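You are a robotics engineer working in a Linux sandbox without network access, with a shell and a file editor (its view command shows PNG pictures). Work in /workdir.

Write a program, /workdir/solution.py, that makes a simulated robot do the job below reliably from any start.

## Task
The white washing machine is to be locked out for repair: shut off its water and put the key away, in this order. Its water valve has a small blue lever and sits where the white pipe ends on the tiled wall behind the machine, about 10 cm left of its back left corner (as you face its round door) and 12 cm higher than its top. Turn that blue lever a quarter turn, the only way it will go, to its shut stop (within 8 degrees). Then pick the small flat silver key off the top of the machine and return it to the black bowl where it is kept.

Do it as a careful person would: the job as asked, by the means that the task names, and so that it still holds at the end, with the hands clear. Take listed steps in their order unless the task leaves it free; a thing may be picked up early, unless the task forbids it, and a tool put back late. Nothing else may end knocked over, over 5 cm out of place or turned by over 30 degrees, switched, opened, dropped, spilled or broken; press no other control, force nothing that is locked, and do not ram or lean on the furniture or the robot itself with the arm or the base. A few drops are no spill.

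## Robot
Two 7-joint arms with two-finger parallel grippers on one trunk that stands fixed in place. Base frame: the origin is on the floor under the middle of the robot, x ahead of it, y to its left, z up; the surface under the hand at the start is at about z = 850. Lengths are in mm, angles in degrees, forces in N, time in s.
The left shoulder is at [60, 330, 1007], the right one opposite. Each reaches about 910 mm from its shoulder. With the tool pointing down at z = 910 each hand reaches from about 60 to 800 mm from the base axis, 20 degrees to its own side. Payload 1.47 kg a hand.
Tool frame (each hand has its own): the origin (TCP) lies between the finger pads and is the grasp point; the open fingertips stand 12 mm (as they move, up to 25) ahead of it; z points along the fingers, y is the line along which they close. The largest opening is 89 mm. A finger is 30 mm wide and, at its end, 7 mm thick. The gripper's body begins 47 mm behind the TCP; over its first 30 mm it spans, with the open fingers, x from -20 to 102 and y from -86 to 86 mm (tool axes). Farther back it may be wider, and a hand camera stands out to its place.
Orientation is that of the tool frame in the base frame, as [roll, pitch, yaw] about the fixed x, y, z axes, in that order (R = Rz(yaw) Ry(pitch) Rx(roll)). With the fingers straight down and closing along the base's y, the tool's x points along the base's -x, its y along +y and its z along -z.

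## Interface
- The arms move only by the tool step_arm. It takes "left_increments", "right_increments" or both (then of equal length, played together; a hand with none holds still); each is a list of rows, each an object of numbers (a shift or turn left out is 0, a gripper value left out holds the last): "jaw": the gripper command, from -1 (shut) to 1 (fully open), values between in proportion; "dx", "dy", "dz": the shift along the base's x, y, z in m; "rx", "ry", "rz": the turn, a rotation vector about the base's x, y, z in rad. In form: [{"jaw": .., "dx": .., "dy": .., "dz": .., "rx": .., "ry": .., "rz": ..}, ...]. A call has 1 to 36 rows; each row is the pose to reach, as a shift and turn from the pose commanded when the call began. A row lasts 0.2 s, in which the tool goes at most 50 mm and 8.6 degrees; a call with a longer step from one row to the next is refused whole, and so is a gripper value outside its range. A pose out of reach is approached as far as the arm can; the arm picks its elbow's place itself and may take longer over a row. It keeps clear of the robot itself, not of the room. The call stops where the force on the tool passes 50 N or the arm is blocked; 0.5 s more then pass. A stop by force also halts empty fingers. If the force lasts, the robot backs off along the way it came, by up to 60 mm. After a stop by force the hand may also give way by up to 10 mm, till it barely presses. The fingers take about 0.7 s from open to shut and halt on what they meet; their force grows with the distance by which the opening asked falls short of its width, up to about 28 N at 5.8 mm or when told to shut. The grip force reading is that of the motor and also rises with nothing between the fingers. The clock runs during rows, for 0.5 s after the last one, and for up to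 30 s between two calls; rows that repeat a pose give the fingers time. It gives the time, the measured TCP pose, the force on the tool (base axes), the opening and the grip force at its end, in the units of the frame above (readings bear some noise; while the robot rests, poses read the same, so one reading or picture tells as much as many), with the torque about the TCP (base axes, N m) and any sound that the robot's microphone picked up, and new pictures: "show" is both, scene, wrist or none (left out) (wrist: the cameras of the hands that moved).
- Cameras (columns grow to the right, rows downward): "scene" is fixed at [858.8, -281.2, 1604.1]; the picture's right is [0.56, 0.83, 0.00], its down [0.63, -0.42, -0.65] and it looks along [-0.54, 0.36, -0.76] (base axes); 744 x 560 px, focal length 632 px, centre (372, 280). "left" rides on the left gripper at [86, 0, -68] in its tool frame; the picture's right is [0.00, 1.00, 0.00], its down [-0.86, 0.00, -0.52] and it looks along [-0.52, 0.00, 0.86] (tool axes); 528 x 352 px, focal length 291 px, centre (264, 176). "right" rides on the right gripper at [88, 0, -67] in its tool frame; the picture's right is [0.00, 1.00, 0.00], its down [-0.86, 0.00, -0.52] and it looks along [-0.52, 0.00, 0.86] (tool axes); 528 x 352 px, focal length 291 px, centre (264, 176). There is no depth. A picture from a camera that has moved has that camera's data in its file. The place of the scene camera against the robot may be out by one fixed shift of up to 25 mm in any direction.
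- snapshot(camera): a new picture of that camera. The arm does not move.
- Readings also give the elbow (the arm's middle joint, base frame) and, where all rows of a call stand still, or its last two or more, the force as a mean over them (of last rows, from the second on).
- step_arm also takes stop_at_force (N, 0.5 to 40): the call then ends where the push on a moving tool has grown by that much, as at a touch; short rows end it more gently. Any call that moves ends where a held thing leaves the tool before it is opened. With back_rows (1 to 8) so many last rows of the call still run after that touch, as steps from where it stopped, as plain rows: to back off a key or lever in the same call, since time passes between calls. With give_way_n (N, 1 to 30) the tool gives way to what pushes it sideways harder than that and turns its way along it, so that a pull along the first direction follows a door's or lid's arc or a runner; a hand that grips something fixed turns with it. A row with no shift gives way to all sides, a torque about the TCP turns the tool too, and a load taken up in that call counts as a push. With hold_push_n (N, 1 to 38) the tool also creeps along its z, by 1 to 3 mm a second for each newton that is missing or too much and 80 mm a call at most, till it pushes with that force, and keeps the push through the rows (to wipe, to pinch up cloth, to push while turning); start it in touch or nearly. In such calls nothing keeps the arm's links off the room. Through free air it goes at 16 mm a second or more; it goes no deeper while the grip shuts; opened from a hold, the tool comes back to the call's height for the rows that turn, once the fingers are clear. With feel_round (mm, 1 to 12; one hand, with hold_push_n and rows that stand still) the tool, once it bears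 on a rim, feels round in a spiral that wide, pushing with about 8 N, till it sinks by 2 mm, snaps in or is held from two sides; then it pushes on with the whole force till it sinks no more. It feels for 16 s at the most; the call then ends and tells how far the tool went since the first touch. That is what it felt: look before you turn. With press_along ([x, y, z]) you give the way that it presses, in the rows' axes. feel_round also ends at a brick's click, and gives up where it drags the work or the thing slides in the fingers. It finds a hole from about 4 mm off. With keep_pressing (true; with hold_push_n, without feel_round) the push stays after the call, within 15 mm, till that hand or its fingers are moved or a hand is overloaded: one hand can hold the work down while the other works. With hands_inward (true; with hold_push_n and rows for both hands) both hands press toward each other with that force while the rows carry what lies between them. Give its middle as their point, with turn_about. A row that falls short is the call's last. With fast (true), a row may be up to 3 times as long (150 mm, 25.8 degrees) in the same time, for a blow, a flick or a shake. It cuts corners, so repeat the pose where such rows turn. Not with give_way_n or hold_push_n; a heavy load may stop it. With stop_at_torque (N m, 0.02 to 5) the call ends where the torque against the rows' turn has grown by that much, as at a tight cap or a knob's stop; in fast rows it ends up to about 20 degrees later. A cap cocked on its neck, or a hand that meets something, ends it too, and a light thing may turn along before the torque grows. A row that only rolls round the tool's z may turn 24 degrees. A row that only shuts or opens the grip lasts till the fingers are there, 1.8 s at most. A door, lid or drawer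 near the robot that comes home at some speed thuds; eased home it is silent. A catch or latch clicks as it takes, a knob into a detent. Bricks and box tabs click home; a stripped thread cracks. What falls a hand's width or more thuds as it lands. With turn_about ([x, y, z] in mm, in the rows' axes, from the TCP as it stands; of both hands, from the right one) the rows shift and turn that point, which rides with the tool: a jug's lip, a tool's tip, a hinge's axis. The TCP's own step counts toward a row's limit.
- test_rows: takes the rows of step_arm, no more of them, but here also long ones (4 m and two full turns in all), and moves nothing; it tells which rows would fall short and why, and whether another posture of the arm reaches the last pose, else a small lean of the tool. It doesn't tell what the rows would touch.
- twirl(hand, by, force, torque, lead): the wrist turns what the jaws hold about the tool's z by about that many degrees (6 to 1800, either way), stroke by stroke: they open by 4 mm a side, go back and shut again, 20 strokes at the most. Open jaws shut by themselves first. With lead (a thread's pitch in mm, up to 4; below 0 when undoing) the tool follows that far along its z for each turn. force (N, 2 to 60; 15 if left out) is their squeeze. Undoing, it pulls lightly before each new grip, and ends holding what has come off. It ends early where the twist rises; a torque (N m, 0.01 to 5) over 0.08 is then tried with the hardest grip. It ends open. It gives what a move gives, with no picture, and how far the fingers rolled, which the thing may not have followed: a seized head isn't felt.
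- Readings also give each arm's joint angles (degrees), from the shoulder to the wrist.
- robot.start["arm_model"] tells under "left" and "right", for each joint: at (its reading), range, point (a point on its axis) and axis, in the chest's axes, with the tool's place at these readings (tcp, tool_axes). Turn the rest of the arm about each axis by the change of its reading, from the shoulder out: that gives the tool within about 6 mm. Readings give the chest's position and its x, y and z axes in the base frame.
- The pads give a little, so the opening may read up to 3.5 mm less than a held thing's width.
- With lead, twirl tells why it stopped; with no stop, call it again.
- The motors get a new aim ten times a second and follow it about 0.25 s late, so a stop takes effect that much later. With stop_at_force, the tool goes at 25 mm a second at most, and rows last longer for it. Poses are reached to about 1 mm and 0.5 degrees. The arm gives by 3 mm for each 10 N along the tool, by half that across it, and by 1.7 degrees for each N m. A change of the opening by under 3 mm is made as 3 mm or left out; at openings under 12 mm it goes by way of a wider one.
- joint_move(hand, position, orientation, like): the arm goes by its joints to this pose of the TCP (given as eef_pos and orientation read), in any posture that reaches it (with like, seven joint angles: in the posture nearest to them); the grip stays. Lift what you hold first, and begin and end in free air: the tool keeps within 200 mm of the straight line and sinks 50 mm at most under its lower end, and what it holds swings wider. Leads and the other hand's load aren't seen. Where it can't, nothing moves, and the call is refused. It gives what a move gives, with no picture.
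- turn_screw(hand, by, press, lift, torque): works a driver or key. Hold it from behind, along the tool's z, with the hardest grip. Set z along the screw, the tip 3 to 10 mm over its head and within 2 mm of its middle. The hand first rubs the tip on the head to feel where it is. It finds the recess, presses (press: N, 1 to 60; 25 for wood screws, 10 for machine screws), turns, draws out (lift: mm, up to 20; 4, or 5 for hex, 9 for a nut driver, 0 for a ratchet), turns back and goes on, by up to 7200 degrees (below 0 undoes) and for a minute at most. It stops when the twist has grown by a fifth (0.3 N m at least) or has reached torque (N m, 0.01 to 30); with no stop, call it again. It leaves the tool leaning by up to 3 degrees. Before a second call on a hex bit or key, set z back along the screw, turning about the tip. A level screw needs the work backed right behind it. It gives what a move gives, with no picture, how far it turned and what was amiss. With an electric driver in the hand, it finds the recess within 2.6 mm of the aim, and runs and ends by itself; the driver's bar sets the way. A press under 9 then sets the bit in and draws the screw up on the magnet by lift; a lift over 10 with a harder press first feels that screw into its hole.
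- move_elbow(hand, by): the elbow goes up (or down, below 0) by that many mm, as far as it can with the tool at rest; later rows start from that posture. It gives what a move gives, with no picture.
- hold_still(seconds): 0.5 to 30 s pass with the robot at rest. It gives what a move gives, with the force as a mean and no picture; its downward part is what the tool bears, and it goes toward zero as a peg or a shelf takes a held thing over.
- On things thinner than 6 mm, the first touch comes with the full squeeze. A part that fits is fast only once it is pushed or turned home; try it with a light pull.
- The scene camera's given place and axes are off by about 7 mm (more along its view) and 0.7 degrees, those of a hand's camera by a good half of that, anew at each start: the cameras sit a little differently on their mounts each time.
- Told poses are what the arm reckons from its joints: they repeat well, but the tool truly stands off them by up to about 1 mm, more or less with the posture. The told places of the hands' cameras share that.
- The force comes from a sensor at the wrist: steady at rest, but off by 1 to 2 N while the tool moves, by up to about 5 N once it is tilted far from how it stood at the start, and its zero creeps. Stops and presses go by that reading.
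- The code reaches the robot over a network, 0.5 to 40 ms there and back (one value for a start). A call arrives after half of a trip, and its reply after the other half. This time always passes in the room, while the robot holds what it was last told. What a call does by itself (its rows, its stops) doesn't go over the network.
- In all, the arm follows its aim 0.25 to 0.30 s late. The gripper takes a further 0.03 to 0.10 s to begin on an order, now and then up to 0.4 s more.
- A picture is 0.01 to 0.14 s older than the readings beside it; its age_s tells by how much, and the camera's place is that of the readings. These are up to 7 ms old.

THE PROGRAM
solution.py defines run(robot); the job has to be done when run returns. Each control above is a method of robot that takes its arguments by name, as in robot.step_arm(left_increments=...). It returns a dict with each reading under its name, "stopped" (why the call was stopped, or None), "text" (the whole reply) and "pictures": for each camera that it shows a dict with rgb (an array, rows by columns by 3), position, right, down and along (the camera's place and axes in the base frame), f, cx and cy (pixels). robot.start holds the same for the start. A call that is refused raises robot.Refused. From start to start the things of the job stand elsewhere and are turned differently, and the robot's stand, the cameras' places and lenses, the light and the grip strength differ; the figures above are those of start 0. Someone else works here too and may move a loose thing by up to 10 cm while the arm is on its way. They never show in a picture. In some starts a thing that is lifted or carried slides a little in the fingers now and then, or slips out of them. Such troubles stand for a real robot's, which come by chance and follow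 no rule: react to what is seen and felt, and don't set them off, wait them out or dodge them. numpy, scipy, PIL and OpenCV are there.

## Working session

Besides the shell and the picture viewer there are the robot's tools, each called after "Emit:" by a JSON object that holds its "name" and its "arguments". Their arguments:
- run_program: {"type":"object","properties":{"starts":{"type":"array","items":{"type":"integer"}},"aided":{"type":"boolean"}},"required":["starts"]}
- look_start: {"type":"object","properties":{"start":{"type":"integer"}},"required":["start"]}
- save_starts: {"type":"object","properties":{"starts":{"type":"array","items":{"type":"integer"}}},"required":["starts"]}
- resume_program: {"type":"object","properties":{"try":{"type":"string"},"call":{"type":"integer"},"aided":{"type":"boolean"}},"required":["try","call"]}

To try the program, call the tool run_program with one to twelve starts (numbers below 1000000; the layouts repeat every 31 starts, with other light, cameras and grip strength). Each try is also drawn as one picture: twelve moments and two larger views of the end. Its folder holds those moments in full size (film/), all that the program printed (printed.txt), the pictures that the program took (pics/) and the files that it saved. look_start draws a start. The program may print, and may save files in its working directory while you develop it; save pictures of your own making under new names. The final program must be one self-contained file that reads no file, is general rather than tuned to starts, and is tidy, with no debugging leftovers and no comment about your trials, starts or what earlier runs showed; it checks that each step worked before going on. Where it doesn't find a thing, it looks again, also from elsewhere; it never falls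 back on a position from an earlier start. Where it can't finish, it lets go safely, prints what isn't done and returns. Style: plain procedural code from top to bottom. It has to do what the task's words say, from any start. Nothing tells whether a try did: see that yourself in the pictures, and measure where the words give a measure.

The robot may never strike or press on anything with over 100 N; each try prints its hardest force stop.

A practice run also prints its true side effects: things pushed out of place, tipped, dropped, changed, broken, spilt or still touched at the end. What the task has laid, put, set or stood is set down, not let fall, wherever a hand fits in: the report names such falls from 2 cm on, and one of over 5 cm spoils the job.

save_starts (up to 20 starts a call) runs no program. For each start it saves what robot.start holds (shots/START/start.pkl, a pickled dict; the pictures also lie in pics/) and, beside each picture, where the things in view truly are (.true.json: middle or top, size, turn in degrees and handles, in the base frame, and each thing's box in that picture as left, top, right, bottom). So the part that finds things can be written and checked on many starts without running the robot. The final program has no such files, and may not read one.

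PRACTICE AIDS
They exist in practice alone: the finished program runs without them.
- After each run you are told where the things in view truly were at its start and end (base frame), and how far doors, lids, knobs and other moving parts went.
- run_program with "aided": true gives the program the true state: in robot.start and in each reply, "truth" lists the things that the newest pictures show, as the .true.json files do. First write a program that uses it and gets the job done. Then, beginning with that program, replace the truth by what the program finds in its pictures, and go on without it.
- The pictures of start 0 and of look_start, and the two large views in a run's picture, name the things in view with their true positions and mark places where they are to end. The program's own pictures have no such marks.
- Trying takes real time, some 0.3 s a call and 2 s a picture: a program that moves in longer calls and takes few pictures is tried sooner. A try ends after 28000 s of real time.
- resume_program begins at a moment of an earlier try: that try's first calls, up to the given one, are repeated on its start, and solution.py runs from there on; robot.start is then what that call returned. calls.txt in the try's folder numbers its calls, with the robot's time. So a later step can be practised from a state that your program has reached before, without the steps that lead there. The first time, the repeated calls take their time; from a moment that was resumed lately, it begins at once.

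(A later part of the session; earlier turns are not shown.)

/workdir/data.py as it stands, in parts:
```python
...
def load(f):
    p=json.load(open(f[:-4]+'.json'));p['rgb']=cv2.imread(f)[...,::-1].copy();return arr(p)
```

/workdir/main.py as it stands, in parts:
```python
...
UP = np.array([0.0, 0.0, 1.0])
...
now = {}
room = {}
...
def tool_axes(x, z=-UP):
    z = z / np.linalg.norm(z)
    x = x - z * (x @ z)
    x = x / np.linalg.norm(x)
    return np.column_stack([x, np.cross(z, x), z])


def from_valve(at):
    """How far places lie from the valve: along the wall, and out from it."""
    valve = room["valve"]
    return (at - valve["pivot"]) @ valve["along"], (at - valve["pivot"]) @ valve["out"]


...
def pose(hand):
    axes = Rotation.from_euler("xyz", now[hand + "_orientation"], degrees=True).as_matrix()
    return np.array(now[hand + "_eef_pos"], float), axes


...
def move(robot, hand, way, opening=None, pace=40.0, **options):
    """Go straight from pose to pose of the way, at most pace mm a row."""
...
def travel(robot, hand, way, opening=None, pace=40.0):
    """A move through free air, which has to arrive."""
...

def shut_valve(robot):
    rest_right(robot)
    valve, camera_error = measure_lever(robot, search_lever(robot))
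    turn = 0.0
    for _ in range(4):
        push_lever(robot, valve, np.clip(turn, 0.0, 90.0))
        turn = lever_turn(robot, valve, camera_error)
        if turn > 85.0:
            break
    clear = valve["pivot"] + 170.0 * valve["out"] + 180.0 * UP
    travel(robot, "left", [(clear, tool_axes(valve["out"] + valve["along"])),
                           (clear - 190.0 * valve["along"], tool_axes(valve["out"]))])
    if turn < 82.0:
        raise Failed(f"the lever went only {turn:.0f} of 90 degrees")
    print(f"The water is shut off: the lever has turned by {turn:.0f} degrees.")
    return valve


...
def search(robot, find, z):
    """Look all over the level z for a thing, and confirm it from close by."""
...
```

```bash
cd /workdir; cat runs/028_start6/log.txt | cut -c1-190; echo; for d in runs/02[5-8]_start*; do echo -n "$d "; grep ' l ' $d/log.txt | tail -1 | cut -c1-150; done; ls runs/028_start6/film
```

```text
  2 r 339.7 -230.5 1157.2 F 0.2 0.1 0.0 w 88.8 0.2 y150 J 24 -32 -3 114 -2 97 -128 E -39 -378 1284 
  4 l 427.5 106.3 1079.8 F -0.1 0.1 -0.1 w 88.8 0.0 y-136 J 68 -11 -33 108 -6 81 -99 E 81 354 1303 
  6 l 462.9 99.4 1090.6 F 0.1 0.0 0.0 w 88.8 0.0 y-90 J 63 -3 -32 100 -2 83 -59 E 97 318 1302 
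  8 l 476.8 112.6 1069.7 F 0.0 -0.8 1.0 w 88.8 0.0 y-46 J 61 -6 -20 111 -30 75 4 E 83 325 1304 
  9 l 502.9 132.5 997.6 F 0.0 -1.0 1.2 w 88.8 0.0 y-44 J 57 -2 -22 118 -31 63 5 E 98 308 1301 
  12 l 518.8 149.0 953.5 F 0.2 -1.0 1.2 w 88.8 0.1 y-44 J 55 2 -23 122 -32 55 5 E 109 296 1299 
  18 l 446.6 124.1 955.6 F 28.9 -12.1 -4.3 w 88.8 0.2 y-47 J 65 -9 -25 131 -36 59 13 E 81 337 1304 
  25 l 430.9 132.9 956.3 F 28.1 -20.8 -5.7 w 88.1 0.1 y-48 J 65 -13 -24 134 -37 60 14 E 72 355 1303 
  27 l 433.5 131.7 954.0 F 0.9 -3.4 1.7 w 88.8 0.0 y-45 J 65 -10 -23 132 -36 61 16 E 77 344 1304 
  28 l 410.9 110.4 1015.4 F 0.5 -0.9 1.2 w 88.8 0.1 y-44 J 66 -14 -19 126 -33 73 16 E 67 356 1303 
turn? [   0.3    0.5 -135. ] rms 0.42
  32 l 234.4 224.0 1152.9 F 0.3 0.2 0.2 w 88.8 0.1 y-133 J 81 -56 -20 123 -18 110 -69 E 44 547 1210 stopped in row 14 (left hand): the arm w
  32 r 339.9 -229.8 1157.3 F -0.2 -0.1 0.0 w 88.8 0.0 y150 J 25 -32 -3 114 -2 97 -128 E -39 -378 1284 

runs/025_start32   31 l 265.0 265.7 1149.5 F 0.3 -0.1 -0.2 w 88.9 0.0 y-135 J 47 -50 -14 124 -11 105 -100 E -61 477 1236 
runs/025_start36   29 l 265.1 335.2 1151.0 F 0.1 -0.2 0.1 w 88.8 0.0 y-135 J 56 -58 -22 123 -21 112 -100 E -49 527 1202 
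runs/025_start40   33 l 264.3 263.8 1149.5 F -0.3 0.3 -0.3 w 88.9 0.1 y-135 J 63 -53 -20 123 -17 107 -89 E -18 521 1221 
runs/025_start42   33 l 265.6 267.5 1149.9 F 0.0 0.0 -0.2 w 88.9 0.1 y-135 J 74 -57 -24 122 -21 111 -82 E 21 546 1208 
runs/025_start43   31 l 265.4 266.0 1149.1 F -0.1 -0.1 0.1 w 88.8 0.0 y-135 J 75 -57 -24 123 -21 111 -81 E 24 549 1205 
runs/025_start47   32 l 229.8 228.9 1149.7 F 0.1 0.0 -0.2 w 88.8 0.0 y-135 J 60 -53 -13 125 -10 106 -86 E -32 510 1225 
runs/025_start49   31 l 230.6 232.3 1147.5 F 0.2 -0.3 0.3 w 88.7 0.1 y-135 J 61 -53 -14 126 -11 106 -85 E -28 515 1223 
runs/025_start50   35 l 265.2 267.6 1150.4 F 0.1 0.0 0.2 w 88.8 0.0 y-136 J 73 -57 -23 122 -21 110 -83 E 16 545 1208 
runs/025_start52   30 l 265.4 269.0 1149.1 F 0.1 0.0 -0.2 w 88.7 0.0 y-135 J 60 -52 -19 123 -16 107 -92 E -28 513 1225 
runs/025_start53   31 l 231.2 236.6 1152.8 F -0.3 -0.4 -0.1 w 88.9 0.1 y-137 J 57 -53 -12 125 -10 107 -90 E -40 505 1225 
runs/025_start57   27 l 262.6 264.3 1149.7 F -0.1 0.0 -0.4 w 88.8 0.0 y-134 J 73 -57 -23 123 -20 110 -82 E 17 545 1209 
runs/025_start59   29 l 265.9 267.1 1149.7 F 0.3 -0.2 -0.1 w 88.7 0.0 y-135 J 65 -54 -21 123 -18 108 -88 E -10 528 1218 
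runs/026_start32   31 l 266.0 265.5 1150.8 F 0.1 -0.2 -0.2 w 88.9 0.0 y-135 J 47 -49 -14 124 -11 105 -100 E -60 476 1237 
runs/026_start36   29 l 265.5 335.8 1149.7 F 0.2 -0.4 0.2 w 88.8 0.0 y-135 J 56 -59 -22 123 -21 112 -99 E -49 529 1200 
runs/026_start63   31 l 265.1 265.1 1150.6 F -0.7 -0.4 0.0 w 88.8 0.1 y-135 J 65 -54 -20 123 -18 108 -88 E -11 525 1220 
runs/026_start64   31 l 265.3 266.7 1148.6 F 0.0 -0.3 -0.4 w 88.8 0.1 y-135 J 70 -56 -22 123 -20 109 -85 E 5 538 1212 
runs/026_start65   30 l 265.0 266.1 1149.9 F 0.2 0.2 -0.3 w 88.8 0.1 y-135 J 72 -56 -23 123 -20 110 -84 E 11 541 1211 
runs/026_start66   30 l 266.8 266.7 1147.9 F 0.0 -0.2 0.2 w 88.9 0.0 y-136 J 84 -60 -26 122 -25 114 -76 E 58 563 1193 
runs/026_start67   29 l 263.5 337.6 1151.3 F 0.1 -0.4 -0.1 w 88.9 0.1 y-135 J 62 -61 -24 122 -23 114 -95 E -29 547 1190 
runs/026_start68   29 l 228.6 232.2 1146.4 F -0.3 0.1 -0.2 w 88.8 0.2 y-135 J 74 -57 -17 126 -16 109 -76 E 15 544 1209 
runs/026_start69   30 l 265.7 267.4 1150.4 F 0.4 0.1 -0.1 w 88.9 0.2 y-135 J 51 -50 -16 123 -13 106 -98 E -50 489 1233 
runs/026_start70   31 l 266.6 270.1 1149.8 F -0.4 -0.3 -0.2 w 88.9 0.1 y-136 J 71 -56 -23 123 -20 110 -86 E 9 541 1210 
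runs/026_start71   31 l 266.0 268.3 1153.0 F -0.2 -0.5 0.1 w 88.9 0.1 y-136 J 53 -50 -16 123 -13 106 -98 E -46 493 1232 
runs/026_start72   31 l 229.4 228.9 1152.8 F 0.0 -0.3 -0.4 w 88.7 0.1 y-135 J 56 -52 -11 125 -9 106 -88 E -43 500 1229 
runs/027_start1   30 l 265.8 268.4 1148.4 F 0.1 -0.8 0.0 w 88.8 0.1 y-136 J 71 -57 -23 123 -20 109 -85 E 7 543 1208 
runs/027_start10   31 l 228.9 233.2 1149.5 F 0.1 -0.2 0.0 w 88.8 0.0 y-136 J 60 -53 -13 125 -11 107 -86 E -31 513 1223 
runs/027_start14   29 l 266.4 265.3 1152.0 F 0.2 0.1 -0.1 w 88.7 0.0 y-136 J 70 -55 -22 122 -20 109 -85 E 7 538 1214 
runs/027_start17   32 l 265.5 265.4 1151.7 F 0.0 0.3 0.2 w 88.7 0.1 y-135 J 62 -53 -20 123 -17 108 -90 E -19 519 1223 
runs/027_start21   31 l 266.1 272.2 1149.2 F 0.0 0.0 0.1 w 88.8 0.0 y-137 J 66 -55 -22 123 -19 109 -89 E -8 532 1215 
runs/027_start27   32 l 265.4 266.8 1151.5 F 0.2 -0.1 -0.5 w 88.8 0.0 y-135 J 71 -56 -22 122 -20 110 -84 E 9 540 1211 
runs/027_start3   29 l 263.7 264.7 1150.0 F -0.2 0.1 0.1 w 88.8 0.1 y-135 J 71 -56 -22 123 -20 110 -84 E 9 540 1211 
runs/027_start6   31 l 231.0 228.9 1148.5 F 0.1 0.0 0.1 w 88.8 0.1 y-135 J 79 -57 -20 124 -18 110 -72 E 37 549 1208 
runs/028_start1   31 l 267.2 267.8 1149.7 F 0.1 0.1 -0.2 w 88.8 0.1 y-136 J 70 -55 -23 123 -20 109 -86 E 6 538 1213 
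runs/028_start10   31 l 229.9 231.0 1150.6 F 0.1 0.1 0.1 w 88.8 0.1 y-135 J 60 -53 -13 125 -10 107 -86 E -32 510 1226 
runs/028_start14   29 l 266.2 268.2 1148.1 F 0.1 -0.4 -0.3 w 88.7 0.0 y-136 J 70 -56 -22 123 -20 109 -86 E 5 539 1211 
runs/028_start19   29 l 265.9 265.2 1154.3 F 0.2 0.2 0.1 w 88.7 0.1 y-136 J 74 -57 -23 122 -21 111 -82 E 21 546 1209 
runs/028_start27   31 l 266.2 269.0 1150.2 F 0.4 -0.4 -0.1 w 88.8 0.0 y-135 J 71 -56 -23 123 -20 110 -85 E 9 541 1211 
runs/028_start29   30 l 266.4 266.6 1152.8 F 0.3 -0.1 -0.1 w 88.7 0.0 y-136 J 62 -53 -20 123 -16 108 -91 E -20 518 1224 
runs/028_start3   29 l 263.9 265.8 1149.4 F -0.1 0.2 -0.1 w 88.8 0.1 y-135 J 72 -56 -23 123 -20 110 -83 E 12 543 1209 
runs/028_start6   32 l 234.4 224.0 1152.9 F 0.3 0.2 0.2 w 88.8 0.1 y-133 J 81 -56 -20 123 -18 110 -69 E 44 547 1210 stopped in row 14 (left hand): the arm w
00_0s.png
01_6s.png
02_6s.png
03_12s.png
04_12s.png
05_18s.png
06_18s.png
07_25s.png
08_25s.png
09_32s.png
10_32s.png
11_32s.png
```

View /workdir/runs/028_start6/film.png

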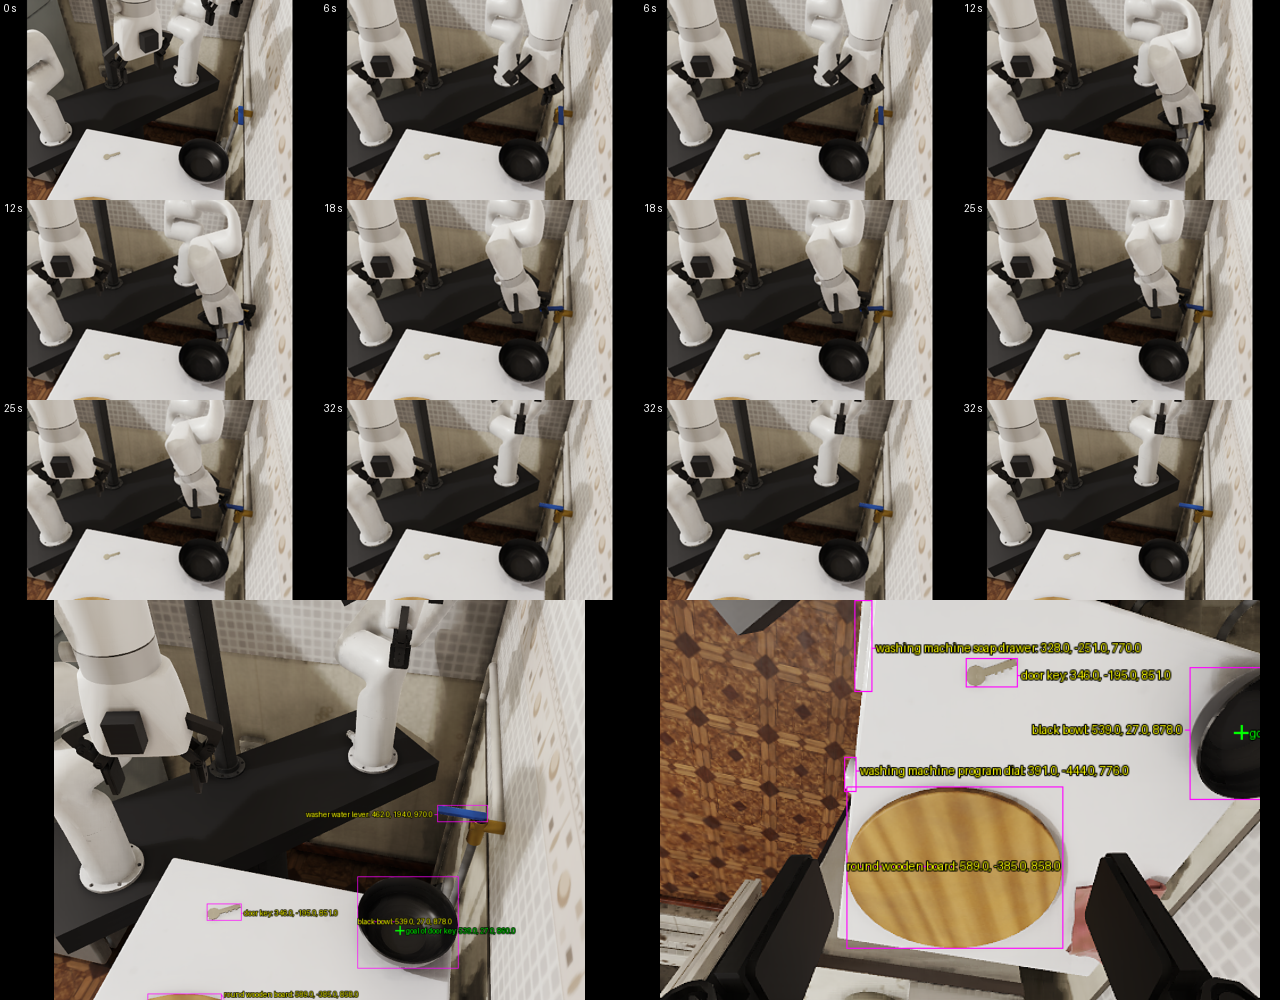

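```bash
cd /workdir
python - <<'E'
import pickle,numpy as np
np.set_printoptions(suppress=True,linewidth=200)
for i in range(31):
    s=pickle.load(open(f'shots/{i}/start.pkl','rb'))
    print(i,np.round(s['left_eef_pos']),np.round(s['left_joint angles']),np.round(s['left_elbow']))
E
python - <<'E'
s=open('/workdir/main.py').read()
old=s[s.index('    clear = valve["pivot"] + 170.0'):s.index('    if turn < 82.0:')]
s=s.replace(old,'    park_left(robot, valve)\n')
s=s.replace('''def shut_valve(robot):
''','''def park_left(robot, valve):
    """Take the left hand out of the right one's way, with its elbow raised so that it stays off the wall."""
    clear = valve["pivot"] + 170.0 * valve["out"] + 180.0 * UP
    axes = tool_axes(valve["out"])
    travel(robot, "left", [(clear, tool_axes(valve["out"] + valve["along"])), (clear - 90.0 * valve["along"], axes)])
    now.update(robot.move_elbow(hand="left", by=200.0))
    print("elbow", now["left_joint angles"], now["left_elbow"], now["stopped"])  # DEBUG
    travel(robot, "left", [(clear - 160.0 * valve["along"], axes)])


def shut_valve(robot):
''')
open('/workdir/main.py','w').write(s)
E
cat > h_park.py <<'E'

def put_key_away(robot):
    v = room["valve"]
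    def show(tag):
        e = np.array(now["left_elbow"])
        print(tag, "J", np.round(now["left_joint angles"]), "elbow along/out", np.round(from_valve(e)), (now["stopped"] or "")[:70])
    show("parked")
    at, axes = pose("left")
    for d in (30, 60):
        stopped = move(robot, "left", [(at - d * v["along"], axes)], pace=5.0)
        show(f"+{d}")
        if stopped:
            break
E
cat main.py h_park.py > solution.py
```

```text
0 [ 330.  210. 1146.] [  64.  -38.  -24.  116.  -15.   98. -138.] [  18.  467. 1268.]
1 [ 332.  208. 1149.] [  63.  -37.  -24.  116.  -14.   98. -138.] [  18.  462. 1270.]
2 [ 304.  248. 1218.] [  74.  -42.  -26.  103.  -19.  114. -134.] [  38.  489. 1257.]
3 [ 340.  193. 1162.] [  67.  -34.  -25.  111.  -14.  100. -137.] [  32.  451. 1277.]
4 [ 332.  207. 1203.] [  55.  -30.  -19.  103.  -10.  105. -144.] [  14.  426. 1285.]
5 [ 413.  345. 1131.] [  82.  -50.  -48.  109.  -36.  106. -144.] [  72.  535. 1223.]
6 [ 317.  231. 1211.] [  74.  -39.  -27.  103.  -18.  111. -134.] [  43.  478. 1265.]
7 [ 347.  182. 1182.] [  48.  -26.  -14.  106.   -6.  100. -146.] [  12.  400. 1292.]
8 [ 309.  240. 1220.] [  58.  -36.  -20.  103.  -12.  111. -143.] [   5.  450. 1274.]
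9 [ 315.  233. 1177.] [  51.  -37.  -17.  112.  -10.  103. -145.] [ -15.  445. 1271.]
10 [ 310.  240. 1157.] [  51.  -40.  -17.  118.  -11.  101. -145.] [ -24.  456. 1263.]
11 [ 323.  222. 1202.] [  68.  -36.  -25.  105.  -15.  108. -138.] [  29.  462. 1272.]
12 [ 394.  243. 1143.] [  80.  -38.  -42.  109.  -24.  100. -139.] [  69.  481. 1263.]
13 [ 314.  234. 1192.] [  51.  -36.  -17.  109.  -10.  106. -146.] [ -12.  441. 1274.]
14 [ 337.  199. 1172.] [  69.  -35.  -26.  109.  -15.  102. -137.] [  36.  457. 1275.]
15 [ 337.  200. 1196.] [  68.  -32.  -26.  104.  -14.  105. -138.] [  38.  446. 1280.]
16 [ 315.  233. 1222.] [  64.  -35.  -22.  101.  -14.  111. -140.] [  20.  455. 1274.]
17 [ 358.  293. 1136.] [  49.  -38.  -26.  118.  -16.   97. -154.] [ -16.  454. 1267.]
18 [ 348.  180. 1201.] [  72.  -28.  -28.  100.  -14.  105. -137.] [  53.  432. 1287.]
19 [ 328.  215. 1184.] [  68.  -36.  -26.  108.  -16.  105. -137.] [  31.  465. 1271.]
20 [ 329.  213. 1138.] [  55.  -36.  -19.  118.  -12.   96. -142.] [  -4.  450. 1272.]
21 [ 348.  180. 1193.] [  58.  -27.  -20.  103.   -9.  102. -142.] [  30.  414. 1291.]
22 [ 331.  210. 1146.] [  57.  -36.  -21.  117.  -12.   97. -141.] [   4.  452. 1273.]
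23 [ 335.  203. 1204.] [  61.  -30.  -22.  102.  -11.  106. -141.] [  25.  432. 1284.]
24 [ 331.  209. 1201.] [  60.  -32.  -22.  104.  -12.  106. -141.] [  21.  438. 1282.]
25 [ 391.  248. 1119.] [  70.  -36.  -37.  115.  -21.   94. -144.] [  42.  470. 1269.]
26 [ 320.  225. 1196.] [  75.  -39.  -28.  106.  -18.  109. -133.] [  44.  481. 1263.]
27 [ 352.  301. 1128.] [  68.  -48.  -34.  119.  -25.  102. -142.] [  16.  515. 1236.]
28 [ 381.  263. 1156.] [  78.  -41.  -39.  109.  -25.  103. -140.] [  59.  493. 1256.]
29 [ 310.  239. 1225.] [  57.  -35.  -20.  101.  -12.  111. -143.] [   6.  446. 1276.]
30 [ 322.  222. 1166.] [  76.  -42.  -29.  113.  -20.  105. -132.] [  44.  494. 1255.]
```

Emit:
{"name": "run_program", "arguments": {"starts": [6,68,10,53,66,67,32,43], "aided": true}}

```text
start 6: the program ran to its end; ended at 38 s after 20 calls; force stops 0; side effects: none; picture: runs/029_start6/film.png
truly, at the start (base frame, mm): washer water lever middle [506.0, 194.0, 970.0], turned to 90.0 degrees (shut 0.0, open 90.0); door key middle [346.0, -195.0, 851.0], turned 78.0 degrees; black bowl middle [539.0, 27.0, 878.0], turned -48.0 degrees
truly, at the end (base frame, mm): washer water lever middle [462.0, 194.0, 970.0], turned to -0.0 degrees (shut 0.0, open 90.0); door key middle [346.0, -195.0, 851.0], turned 78.0 degrees; black bowl middle [539.0, 27.0, 878.0], turned -48.0 degrees; washing machine soap drawer middle [328.0, -251.0, 770.0], slid to 0.0 (shut 0.0, open 200.0); round wooden board middle [589.0, -385.0, 858.0], turned -15.0 degrees; washing machine program dial middle [391.0, -444.0, 776.0], turned to 0.0 degrees (shut 0.0, open 315.0)
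truly, parts that move: washer water lever turns from 0 (shut) to 90 (open) degrees: 90 at the start, -0 to 90 on the way, -0 at the end; washing machine soap drawer slides from 0 (shut) to 200 (open) mm: 0 at the start, 0 to 0 on the way, 0 at the end; washing machine program dial turns from 0 (shut) to 315 (open) degrees: 0 at the start, 0 to 0 on the way, 0 at the end
lever 3 [484.9 215.9 970.1 -45. ] rms 0.39
elbow [60.3, -34.4, -15.4, 116.1, -9.1, 97.0, -88.3] [11.1, 443.9, 1276.9] None
The water is shut off: the lever has turned by 90 degrees.
parked J [ 58. -47. -13. 123.  -9. 103. -88.] elbow along/out [-553.  166.] 
+30 J [ 58. -52. -12. 125. -10. 106. -88.] elbow along/out [-574.  166.] 
+60 J [ 58. -51. -12. 125.  -9. 107. -88.] elbow along/out [-570.  166.] stopped in row 5 (left hand): the arm was blocked (upper arm on someth
The key lies in the bowl.

start 68: the program ran to its end; ended at 36 s after 20 calls; force stops 0; side effects: none; picture: runs/029_start68/film.png
truly, at the start (base frame, mm): washer water lever middle [506.0, 194.0, 970.0], turned to 90.0 degrees (shut 0.0, open 90.0); door key middle [346.0, -195.0, 851.0], turned 79.0 degrees; black bowl middle [539.0, 27.0, 878.0], turned -48.0 degrees; washing machine soap drawer middle [328.0, -251.0, 770.0], slid to 0.0 (shut 0.0, open 200.0)
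truly, at the end (base frame, mm): washer water lever middle [462.0, 194.0, 970.0], turned to 0.0 degrees (shut 0.0, open 90.0); door key middle [346.0, -195.0, 851.0], turned 79.0 degrees; black bowl middle [539.0, 27.0, 878.0], turned -48.0 degrees; washing machine soap drawer middle [328.0, -251.0, 770.0], slid to 0.0 (shut 0.0, open 200.0); round wooden board middle [589.0, -385.0, 858.0], turned -15.0 degrees; washing machine program dial middle [391.0, -443.0, 776.0], turned to 0.0 degrees (shut 0.0, open 315.0)
truly, parts that move: washer water lever turns from 0 (shut) to 90 (open) degrees: 90 at the start, -0 to 90 on the way, 0 at the end; washing machine soap drawer slides from 0 (shut) to 200 (open) mm: 0 at the start, 0 to 0 on the way, 0 at the end; washing machine program dial turns from 0 (shut) to 315 (open) degrees: 0 at the start, 0 to 0 on the way, 0 at the end
lever 3 [483.5 215.2 970.7 -45. ] rms 0.46
elbow [67.8, -35.5, -19.6, 115.8, -11.8, 98.1, -84.8] [26.7, 457.0, 1273.9] None
The water is shut off: the lever has turned by 90 degrees.
parked J [ 65. -48. -16. 123. -12. 104. -83.] elbow along/out [-550.  141.] 
+30 J [ 64. -53. -14. 125. -12. 107. -83.] elbow along/out [-569.  139.] 
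+60 J [ 64. -53. -14. 125. -12. 108. -83.] elbow along/out [-568.  141.] stopped in row 6 (left hand): the arm was blocked (upper arm on someth
The key lies in the bowl.

start 10: the program ran to its end; ended at 40 s after 20 calls; force stops 0; side effects: none; picture: runs/029_start10/film.png
truly, at the start (base frame, mm): washer water lever middle [506.0, 194.0, 970.0], turned to 90.0 degrees (shut 0.0, open 90.0); door key middle [402.0, -75.0, 851.0], turned 105.0 degrees; black bowl middle [532.0, 23.0, 878.0], turned 137.0 degrees
truly, at the end (base frame, mm): washer water lever middle [462.0, 194.0, 970.0], turned to -0.0 degrees (shut 0.0, open 90.0); door key middle [402.0, -75.0, 851.0], turned 105.0 degrees; black bowl middle [532.0, 23.0, 878.0], turned 137.0 degrees; washing machine soap drawer middle [328.0, -251.0, 770.0], slid to 0.0 (shut 0.0, open 200.0); round wooden board middle [589.0, -385.0, 858.0], turned -15.0 degrees; washing machine program dial middle [391.0, -443.0, 776.0], turned to 0.0 degrees (shut 0.0, open 315.0)
truly, parts that move: washer water lever turns from 0 (shut) to 90 (open) degrees: 90 at the start, -0 to 90 on the way, -0 at the end; washing machine soap drawer slides from 0 (shut) to 200 (open) mm: 0 at the start, 0 to 0 on the way, 0 at the end; washing machine program dial turns from 0 (shut) to 315 (open) degrees: 0 at the start, 0 to 0 on the way, 0 at the end
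lever 3 [483.8 216.1 969.5 -45.7] rms 0.36
elbow [37.8, -32.8, -1.6, 116.4, -1.0, 96.6, -99.4] [-30.1, 400.8, 1282.0] None
The water is shut off: the lever has turned by 89 degrees.
parked J [  37.  -46.   -3.  124.   -2.  102. -101.] elbow along/out [-549.  246.] 
+30 J [  37.  -51.   -3.  126.   -3.  105. -101.] elbow along/out [-570.  250.] 
+60 J [  36.  -51.   -2.  126.   -2.  106. -102.] elbow along/out [-570.  253.] stopped in row 6 (left hand): the arm was blocked (forearm on somethin
The key lies in the bowl.

start 53: the program ran to its end; ended at 38 s after 20 calls; force stops 0; side effects: none; picture: runs/029_start53/film.png
truly, at the start (base frame, mm): washer water lever middle [506.0, 194.0, 970.0], turned to 90.0 degrees (shut 0.0, open 90.0); door key middle [287.0, -168.0, 851.0], turned 1.0 degrees; black bowl middle [429.0, -78.0, 878.0], turned 147.0 degrees; washing machine soap drawer middle [328.0, -251.0, 770.0], slid to 0.0 (shut 0.0, open 200.0)
truly, at the end (base frame, mm): washer water lever middle [462.0, 194.0, 970.0], turned to -0.0 degrees (shut 0.0, open 90.0); door key middle [287.0, -168.0, 851.0], turned 1.0 degrees; black bowl middle [429.0, -78.0, 878.0], turned 147.0 degrees; washing machine soap drawer middle [328.0, -251.0, 770.0], slid to 0.0 (shut 0.0, open 200.0); round wooden board middle [589.0, -385.0, 858.0], turned -15.0 degrees; washing machine program dial middle [391.0, -443.0, 776.0], turned to 0.0 degrees (shut 0.0, open 315.0)
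truly, parts that move: washer water lever turns from 0 (shut) to 90 (open) degrees: 90 at the start, -0 to 90 on the way, -0 at the end; washing machine soap drawer slides from 0 (shut) to 200 (open) mm: 0 at the start, 0 to 0 on the way, 0 at the end; washing machine program dial turns from 0 (shut) to 315 (open) degrees: 0 at the start, 0 to 0 on the way, 0 at the end
lever 3 [484.1 215.1 970.8 -45.2] rms 0.55
elbow [52.4, -33.4, -10.6, 116.1, -6.1, 96.6, -92.4] [-5.1, 430.1, 1280.0] None
The water is shut off: the lever has turned by 90 degrees.
parked J [ 51. -46.  -9. 123.  -7. 102. -92.] elbow along/out [-554.  194.] 
+30 J [ 50. -51.  -9. 125.  -7. 106. -92.] elbow along/out [-574.  195.] 
+60 J [ 50. -51.  -9. 126.  -7. 106. -92.] elbow along/out [-573.  195.] stopped in row 6 (left hand): the arm was blocked (upper arm on someth
The key lies in the bowl.

start 66: the program ran to its end; ended at 37 s after 20 calls; force stops 0; side effects: none; picture: runs/029_start66/film.png
truly, at the start (base frame, mm): washer water lever middle [542.0, 229.0, 970.0], turned to 90.0 degrees (shut 0.0, open 90.0); door key middle [486.0, -71.0, 851.0], turned -50.0 degrees; black bowl middle [612.0, -25.0, 878.0], turned -45.0 degrees; washing machine soap drawer middle [363.0, -216.0, 770.0], slid to 0.0 (shut 0.0, open 200.0)
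truly, at the end (base frame, mm): washer water lever middle [498.0, 229.0, 970.0], turned to -0.0 degrees (shut 0.0, open 90.0); door key middle [486.0, -71.0, 851.0], turned -50.0 degrees; black bowl middle [612.0, -25.0, 878.0], turned -45.0 degrees; washing machine soap drawer middle [363.0, -216.0, 770.0], slid to 0.0 (shut 0.0, open 200.0); washing machine program dial middle [426.0, -408.0, 776.0], turned to 0.0 degrees (shut 0.0, open 315.0); round wooden board middle [625.0, -350.0, 858.0], turned -15.0 degrees
truly, parts that move: washer water lever turns from 0 (shut) to 90 (open) degrees: 90 at the start, -0 to 90 on the way, -0 at the end; washing machine soap drawer slides from 0 (shut) to 200 (open) mm: 0 at the start, 0 to 0 on the way, 0 at the end; washing machine program dial turns from 0 (shut) to 315 (open) degrees: 0 at the start, 0 to 0 on the way, 0 at the end
lever 3 [521.9 250.  969.8 -46. ] rms 0.42
elbow [58.8, -33.5, -21.0, 114.3, -11.5, 97.1, -96.4] [13.1, 443.0, 1277.9] None
The water is shut off: the lever has turned by 90 degrees.
parked J [ 56. -46. -18. 121. -13. 103. -96.] elbow along/out [-550.  231.] 
+30 J [ 54. -51. -17. 123. -14. 106. -97.] elbow along/out [-570.  233.] 
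+60 J [ 54. -52. -17. 124. -14. 107. -97.] elbow along/out [-574.  235.] stopped in row 7 (left hand): the arm was blocked (upper arm on someth
The key lies in the bowl.

start 67: the program ran to its end; ended at 37 s after 20 calls; force stops 0; side effects: none; picture: runs/029_start67/film.png
truly, at the start (base frame, mm): washer water lever middle [542.0, 300.0, 970.0], turned to 90.0 degrees (shut 0.0, open 90.0); door key middle [404.0, -58.0, 851.0], turned -15.0 degrees; black bowl middle [612.0, 46.0, 878.0], turned -45.0 degrees; washing machine soap drawer middle [363.0, -145.0, 770.0], slid to 0.0 (shut 0.0, open 200.0); round wooden board middle [624.0, -279.0, 858.0], turned -15.0 degrees
truly, at the end (base frame, mm): washer water lever middle [498.0, 300.0, 970.0], turned to -0.0 degrees (shut 0.0, open 90.0); door key middle [404.0, -58.0, 851.0], turned -15.0 degrees; black bowl middle [612.0, 46.0, 878.0], turned -45.0 degrees; washing machine soap drawer middle [363.0, -145.0, 770.0], slid to 0.0 (shut 0.0, open 200.0); washing machine program dial middle [426.0, -337.0, 776.0], turned to 0.0 degrees (shut 0.0, open 315.0); round wooden board middle [624.0, -279.0, 858.0], turned -15.0 degrees
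truly, parts that move: washer water lever turns from 0 (shut) to 90 (open) degrees: 90 at the start, -0 to 90 on the way, -0 at the end; washing machine soap drawer slides from 0 (shut) to 200 (open) mm: 0 at the start, 0 to 0 on the way, 0 at the end; washing machine program dial turns from 0 (shut) to 315 (open) degrees: 0 at the start, 0 to 0 on the way, 0 at the end
lever 3 [517.9 322.4 973.7 -44.9] rms 0.41
elbow [28.6, -35.4, -9.3, 117.0, -5.4, 98.0, -114.6] [-48.1, 398.3, 1275.9] None
The water is shut off: the lever has turned by 89 degrees.
parked J [  26.  -47.  -11.  122.   -8.  103. -118.] elbow along/out [-500.  366.] 
+30 J [  25.  -51.  -12.  124.  -10.  106. -120.] elbow along/out [-516.  374.] 
+60 J [  24.  -55.  -13.  125.  -11.  109. -122.] elbow along/out [-531.  380.] 
The key lies in the bowl.

start 32: the program ran to its end; ended at 38 s after 20 calls; force stops 0; side effects: none; picture: runs/029_start32/film.png
truly, at the start (base frame, mm): washer water lever middle [542.0, 229.0, 970.0], turned to 90.0 degrees (shut 0.0, open 90.0); door key middle [281.0, -206.0, 851.0], turned -7.0 degrees; black bowl middle [612.0, -25.0, 878.0], turned -45.0 degrees; washing machine soap drawer middle [363.0, -216.0, 770.0], slid to 0.0 (shut 0.0, open 200.0); round wooden board middle [624.0, -350.0, 858.0], turned -15.0 degrees
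truly, at the end (base frame, mm): washer water lever middle [498.0, 229.0, 970.0], turned to -0.0 degrees (shut 0.0, open 90.0); door key middle [281.0, -206.0, 851.0], turned -7.0 degrees; black bowl middle [612.0, -25.0, 878.0], turned -45.0 degrees; washing machine soap drawer middle [363.0, -216.0, 770.0], slid to 0.0 (shut 0.0, open 200.0); washing machine program dial middle [426.0, -408.0, 776.0], turned to 0.0 degrees (shut 0.0, open 315.0); round wooden board middle [624.0, -350.0, 858.0], turned -15.0 degrees
truly, parts that move: washer water lever turns from 0 (shut) to 90 (open) degrees: 90 at the start, -0 to 90 on the way, -0 at the end; washing machine soap drawer slides from 0 (shut) to 200 (open) mm: 0 at the start, 0 to 0 on the way, 0 at the end; washing machine program dial turns from 0 (shut) to 315 (open) degrees: 0 at the start, 0 to 0 on the way, 0 at the end
lever 3 [519.3 251.3 971.2 -44.9] rms 0.48
elbow [46.7, -31.4, -13.4, 114.3, -7.2, 96.3, -100.5] [-6.0, 418.1, 1284.0] None
The water is shut off: the lever has turned by 91 degrees.
parked J [  45.  -44.  -13.  121.   -9.  102. -101.] elbow along/out [-546.  257.] 
+30 J [  44.  -49.  -12.  124.   -9.  104. -102.] elbow along/out [-568.  261.] 
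+60 J [  43.  -53.  -12.  125.  -10.  108. -102.] elbow along/out [-585.  264.] 
The key lies in the bowl.

start 43: the program ran to its end; ended at 36 s after 20 calls; force stops 0; side effects: none; picture: runs/029_start43/film.png
truly, at the start (base frame, mm): washer water lever middle [542.0, 229.0, 970.0], turned to 90.0 degrees (shut 0.0, open 90.0); door key middle [375.0, -146.0, 851.0], turned -74.0 degrees; black bowl middle [612.0, -25.0, 878.0], turned -45.0 degrees; washing machine soap drawer middle [363.0, -216.0, 770.0], slid to 0.0 (shut 0.0, open 200.0)
truly, at the end (base frame, mm): washer water lever middle [498.0, 229.0, 970.0], turned to -0.0 degrees (shut 0.0, open 90.0); door key middle [375.0, -146.0, 851.0], turned -74.0 degrees; black bowl middle [612.0, -25.0, 878.0], turned -45.0 degrees; washing machine soap drawer middle [363.0, -216.0, 770.0], slid to 0.0 (shut 0.0, open 200.0); washing machine program dial middle [426.0, -408.0, 776.0], turned to 0.0 degrees (shut 0.0, open 315.0); round wooden board middle [625.0, -350.0, 858.0], turned -15.0 degrees
truly, parts that move: washer water lever turns from 0 (shut) to 90 (open) degrees: 90 at the start, -0 to 90 on the way, -0 at the end; washing machine soap drawer slides from 0 (shut) to 200 (open) mm: 0 at the start, 0 to 0 on the way, 0 at the end; washing machine program dial turns from 0 (shut) to 315 (open) degrees: 0 at the start, 0 to 0 on the way, 0 at the end
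lever 3 [520.1 250.2 968.9 -45.9] rms 0.44
elbow [58.6, -33.6, -20.7, 114.8, -11.6, 97.1, -96.0] [13.1, 442.9, 1277.9] None
The water is shut off: the lever has turned by 89 degrees.
parked J [ 56. -46. -18. 122. -13. 103. -96.] elbow along/out [-550.  229.] 
+30 J [ 54. -51. -17. 124. -14. 106. -96.] elbow along/out [-571.  231.] 
+60 J [ 54. -51. -17. 124. -14. 107. -96.] elbow along/out [-571.  231.] stopped in row 7 (left hand): the arm was blocked (upper arm on someth
The key lies in the bowl.
```

```bash
cd /workdir
python - <<'E'
s=open('/workdir/main.py').read()
a=s.index('def park_left(robot, valve):'); b=s.index('def shut_valve(robot):')
s=s[:a]+'''def park_left(robot, valve):
    """Take the left hand out of the right one's way, but not so far that its elbow gets into the room's corner."""
    clear = valve["pivot"] + 170.0 * valve["out"] + 180.0 * UP
    travel(robot, "left", [(clear, tool_axes(valve["out"] + valve["along"])),
                           (clear - 110.0 * valve["along"], tool_axes(valve["out"]))])


'''+s[b:]
open('/workdir/main.py','w').write(s)
E
cp main.py solution.py
cat > elb.py <<'E'
import glob,re,sys,numpy as np
for pat in sys.argv[1:]:
  for d in sorted(glob.glob(f'runs/{pat}_start*')):
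    t=open(d+'/printed.txt').read(); pv=np.array(re.search(r'lever \d \[(.*?)\]',t).group(1).split()[:3],float)
    L={'l':[],'r':[]}
    for l in open(d+'/log.txt'):
        m=re.match(r' +\d+ ([lr]) (\S+) (\S+) (\S+) F.* E (\S+) (\S+) (\S+)',l)
        if m: L[m.group(1)].append(list(map(float,m.groups()[1:])))
    f=lambda p:np.c_[(p-pv)@[.7071,-.7071,0],(p-pv)@[-.7071,-.7071,0]]
    l,r=np.array(L['l']),np.array(L['r']); le,re_=f(l[:,3:]),f(r[:,3:])
    print(d[5:],'L elbow min along/out',le.min(0).round(),'R elbow max out',re_[:,1].max().round(),'R elbow min x,y',r[:,3].min(),r[:,4].min(),'hands',np.hypot(*(r[:,:2]-l[-1,:2]).T).min().round(),'short' if 'fell short' in open(d+'/log.txt').read() else '')
E
python elb.py 025 026
```

```text
025_start32 L elbow min along/out [-570.  247.] R elbow max out 908.0 R elbow min x,y -63.0 -486.0 hands 430.0 
025_start36 L elbow min along/out [-548.  256.] R elbow max out 898.0 R elbow min x,y -36.0 -409.0 hands 414.0 
025_start40 L elbow min along/out [-571.  189.] R elbow max out 929.0 R elbow min x,y -91.0 -522.0 hands 449.0 
025_start42 L elbow min along/out [-560.  146.] R elbow max out 858.0 R elbow min x,y -45.0 -437.0 hands 331.0 
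025_start43 L elbow min along/out [-562.  140.] R elbow max out 852.0 R elbow min x,y -37.0 -458.0 hands 420.0 
025_start47 L elbow min along/out [-574.  156.] R elbow max out 805.0 R elbow min x,y -23.0 -429.0 hands 352.0 
025_start49 L elbow min along/out [-575.  151.] R elbow max out 885.0 R elbow min x,y -85.0 -552.0 hands 348.0 
025_start50 L elbow min along/out [-565.  148.] R elbow max out 863.0 R elbow min x,y -45.0 -451.0 hands 332.0 
025_start52 L elbow min along/out [-572.  202.] R elbow max out 937.0 R elbow min x,y -74.0 -524.0 hands 442.0 
025_start53 L elbow min along/out [-578.  165.] R elbow max out 831.0 R elbow min x,y -92.0 -416.0 hands 368.0 
025_start57 L elbow min along/out [-561.  147.] R elbow max out 910.0 R elbow min x,y -41.0 -492.0 hands 380.0 
025_start59 L elbow min along/out [-570.  179.] R elbow max out 858.0 R elbow min x,y -34.0 -436.0 hands 386.0 
026_start32 L elbow min along/out [-569.  247.] R elbow max out 907.0 R elbow min x,y -63.0 -485.0 hands 428.0 
026_start36 L elbow min along/out [-549.  255.] R elbow max out 902.0 R elbow min x,y -36.0 -416.0 hands 416.0 
026_start63 L elbow min along/out [-569.  182.] R elbow max out 915.0 R elbow min x,y -73.0 -527.0 hands 446.0 
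026_start64 L elbow min along/out [-567.  161.] R elbow max out 846.0 R elbow min x,y -44.0 -397.0 hands 387.0 
026_start65 L elbow min along/out [-564.  155.] R elbow max out 867.0 R elbow min x,y -36.0 -518.0 hands 363.0 
026_start66 L elbow min along/out [-549.  107.] R elbow max out 850.0 R elbow min x,y -33.0 -400.0 hands 414.0 
026_start67 L elbow min along/out [-545.  228.] R elbow max out 909.0 R elbow min x,y -42.0 -443.0 hands 420.0 
026_start68 L elbow min along/out [-564.   99.] R elbow max out 793.0 R elbow min x,y -47.0 -387.0 hands 368.0 
026_start69 L elbow min along/out [-571.  235.] R elbow max out 855.0 R elbow min x,y -40.0 -478.0 hands 428.0 
026_start70 L elbow min along/out [-567.  157.] R elbow max out 858.0 R elbow min x,y -17.0 -430.0 hands 447.0 
026_start71 L elbow min along/out [-572.  229.] R elbow max out 932.0 R elbow min x,y -70.0 -523.0 hands 450.0 
026_start72 L elbow min along/out [-574.  171.] R elbow max out 790.0 R elbow min x,y -42.0 -380.0 hands 334.0 
```

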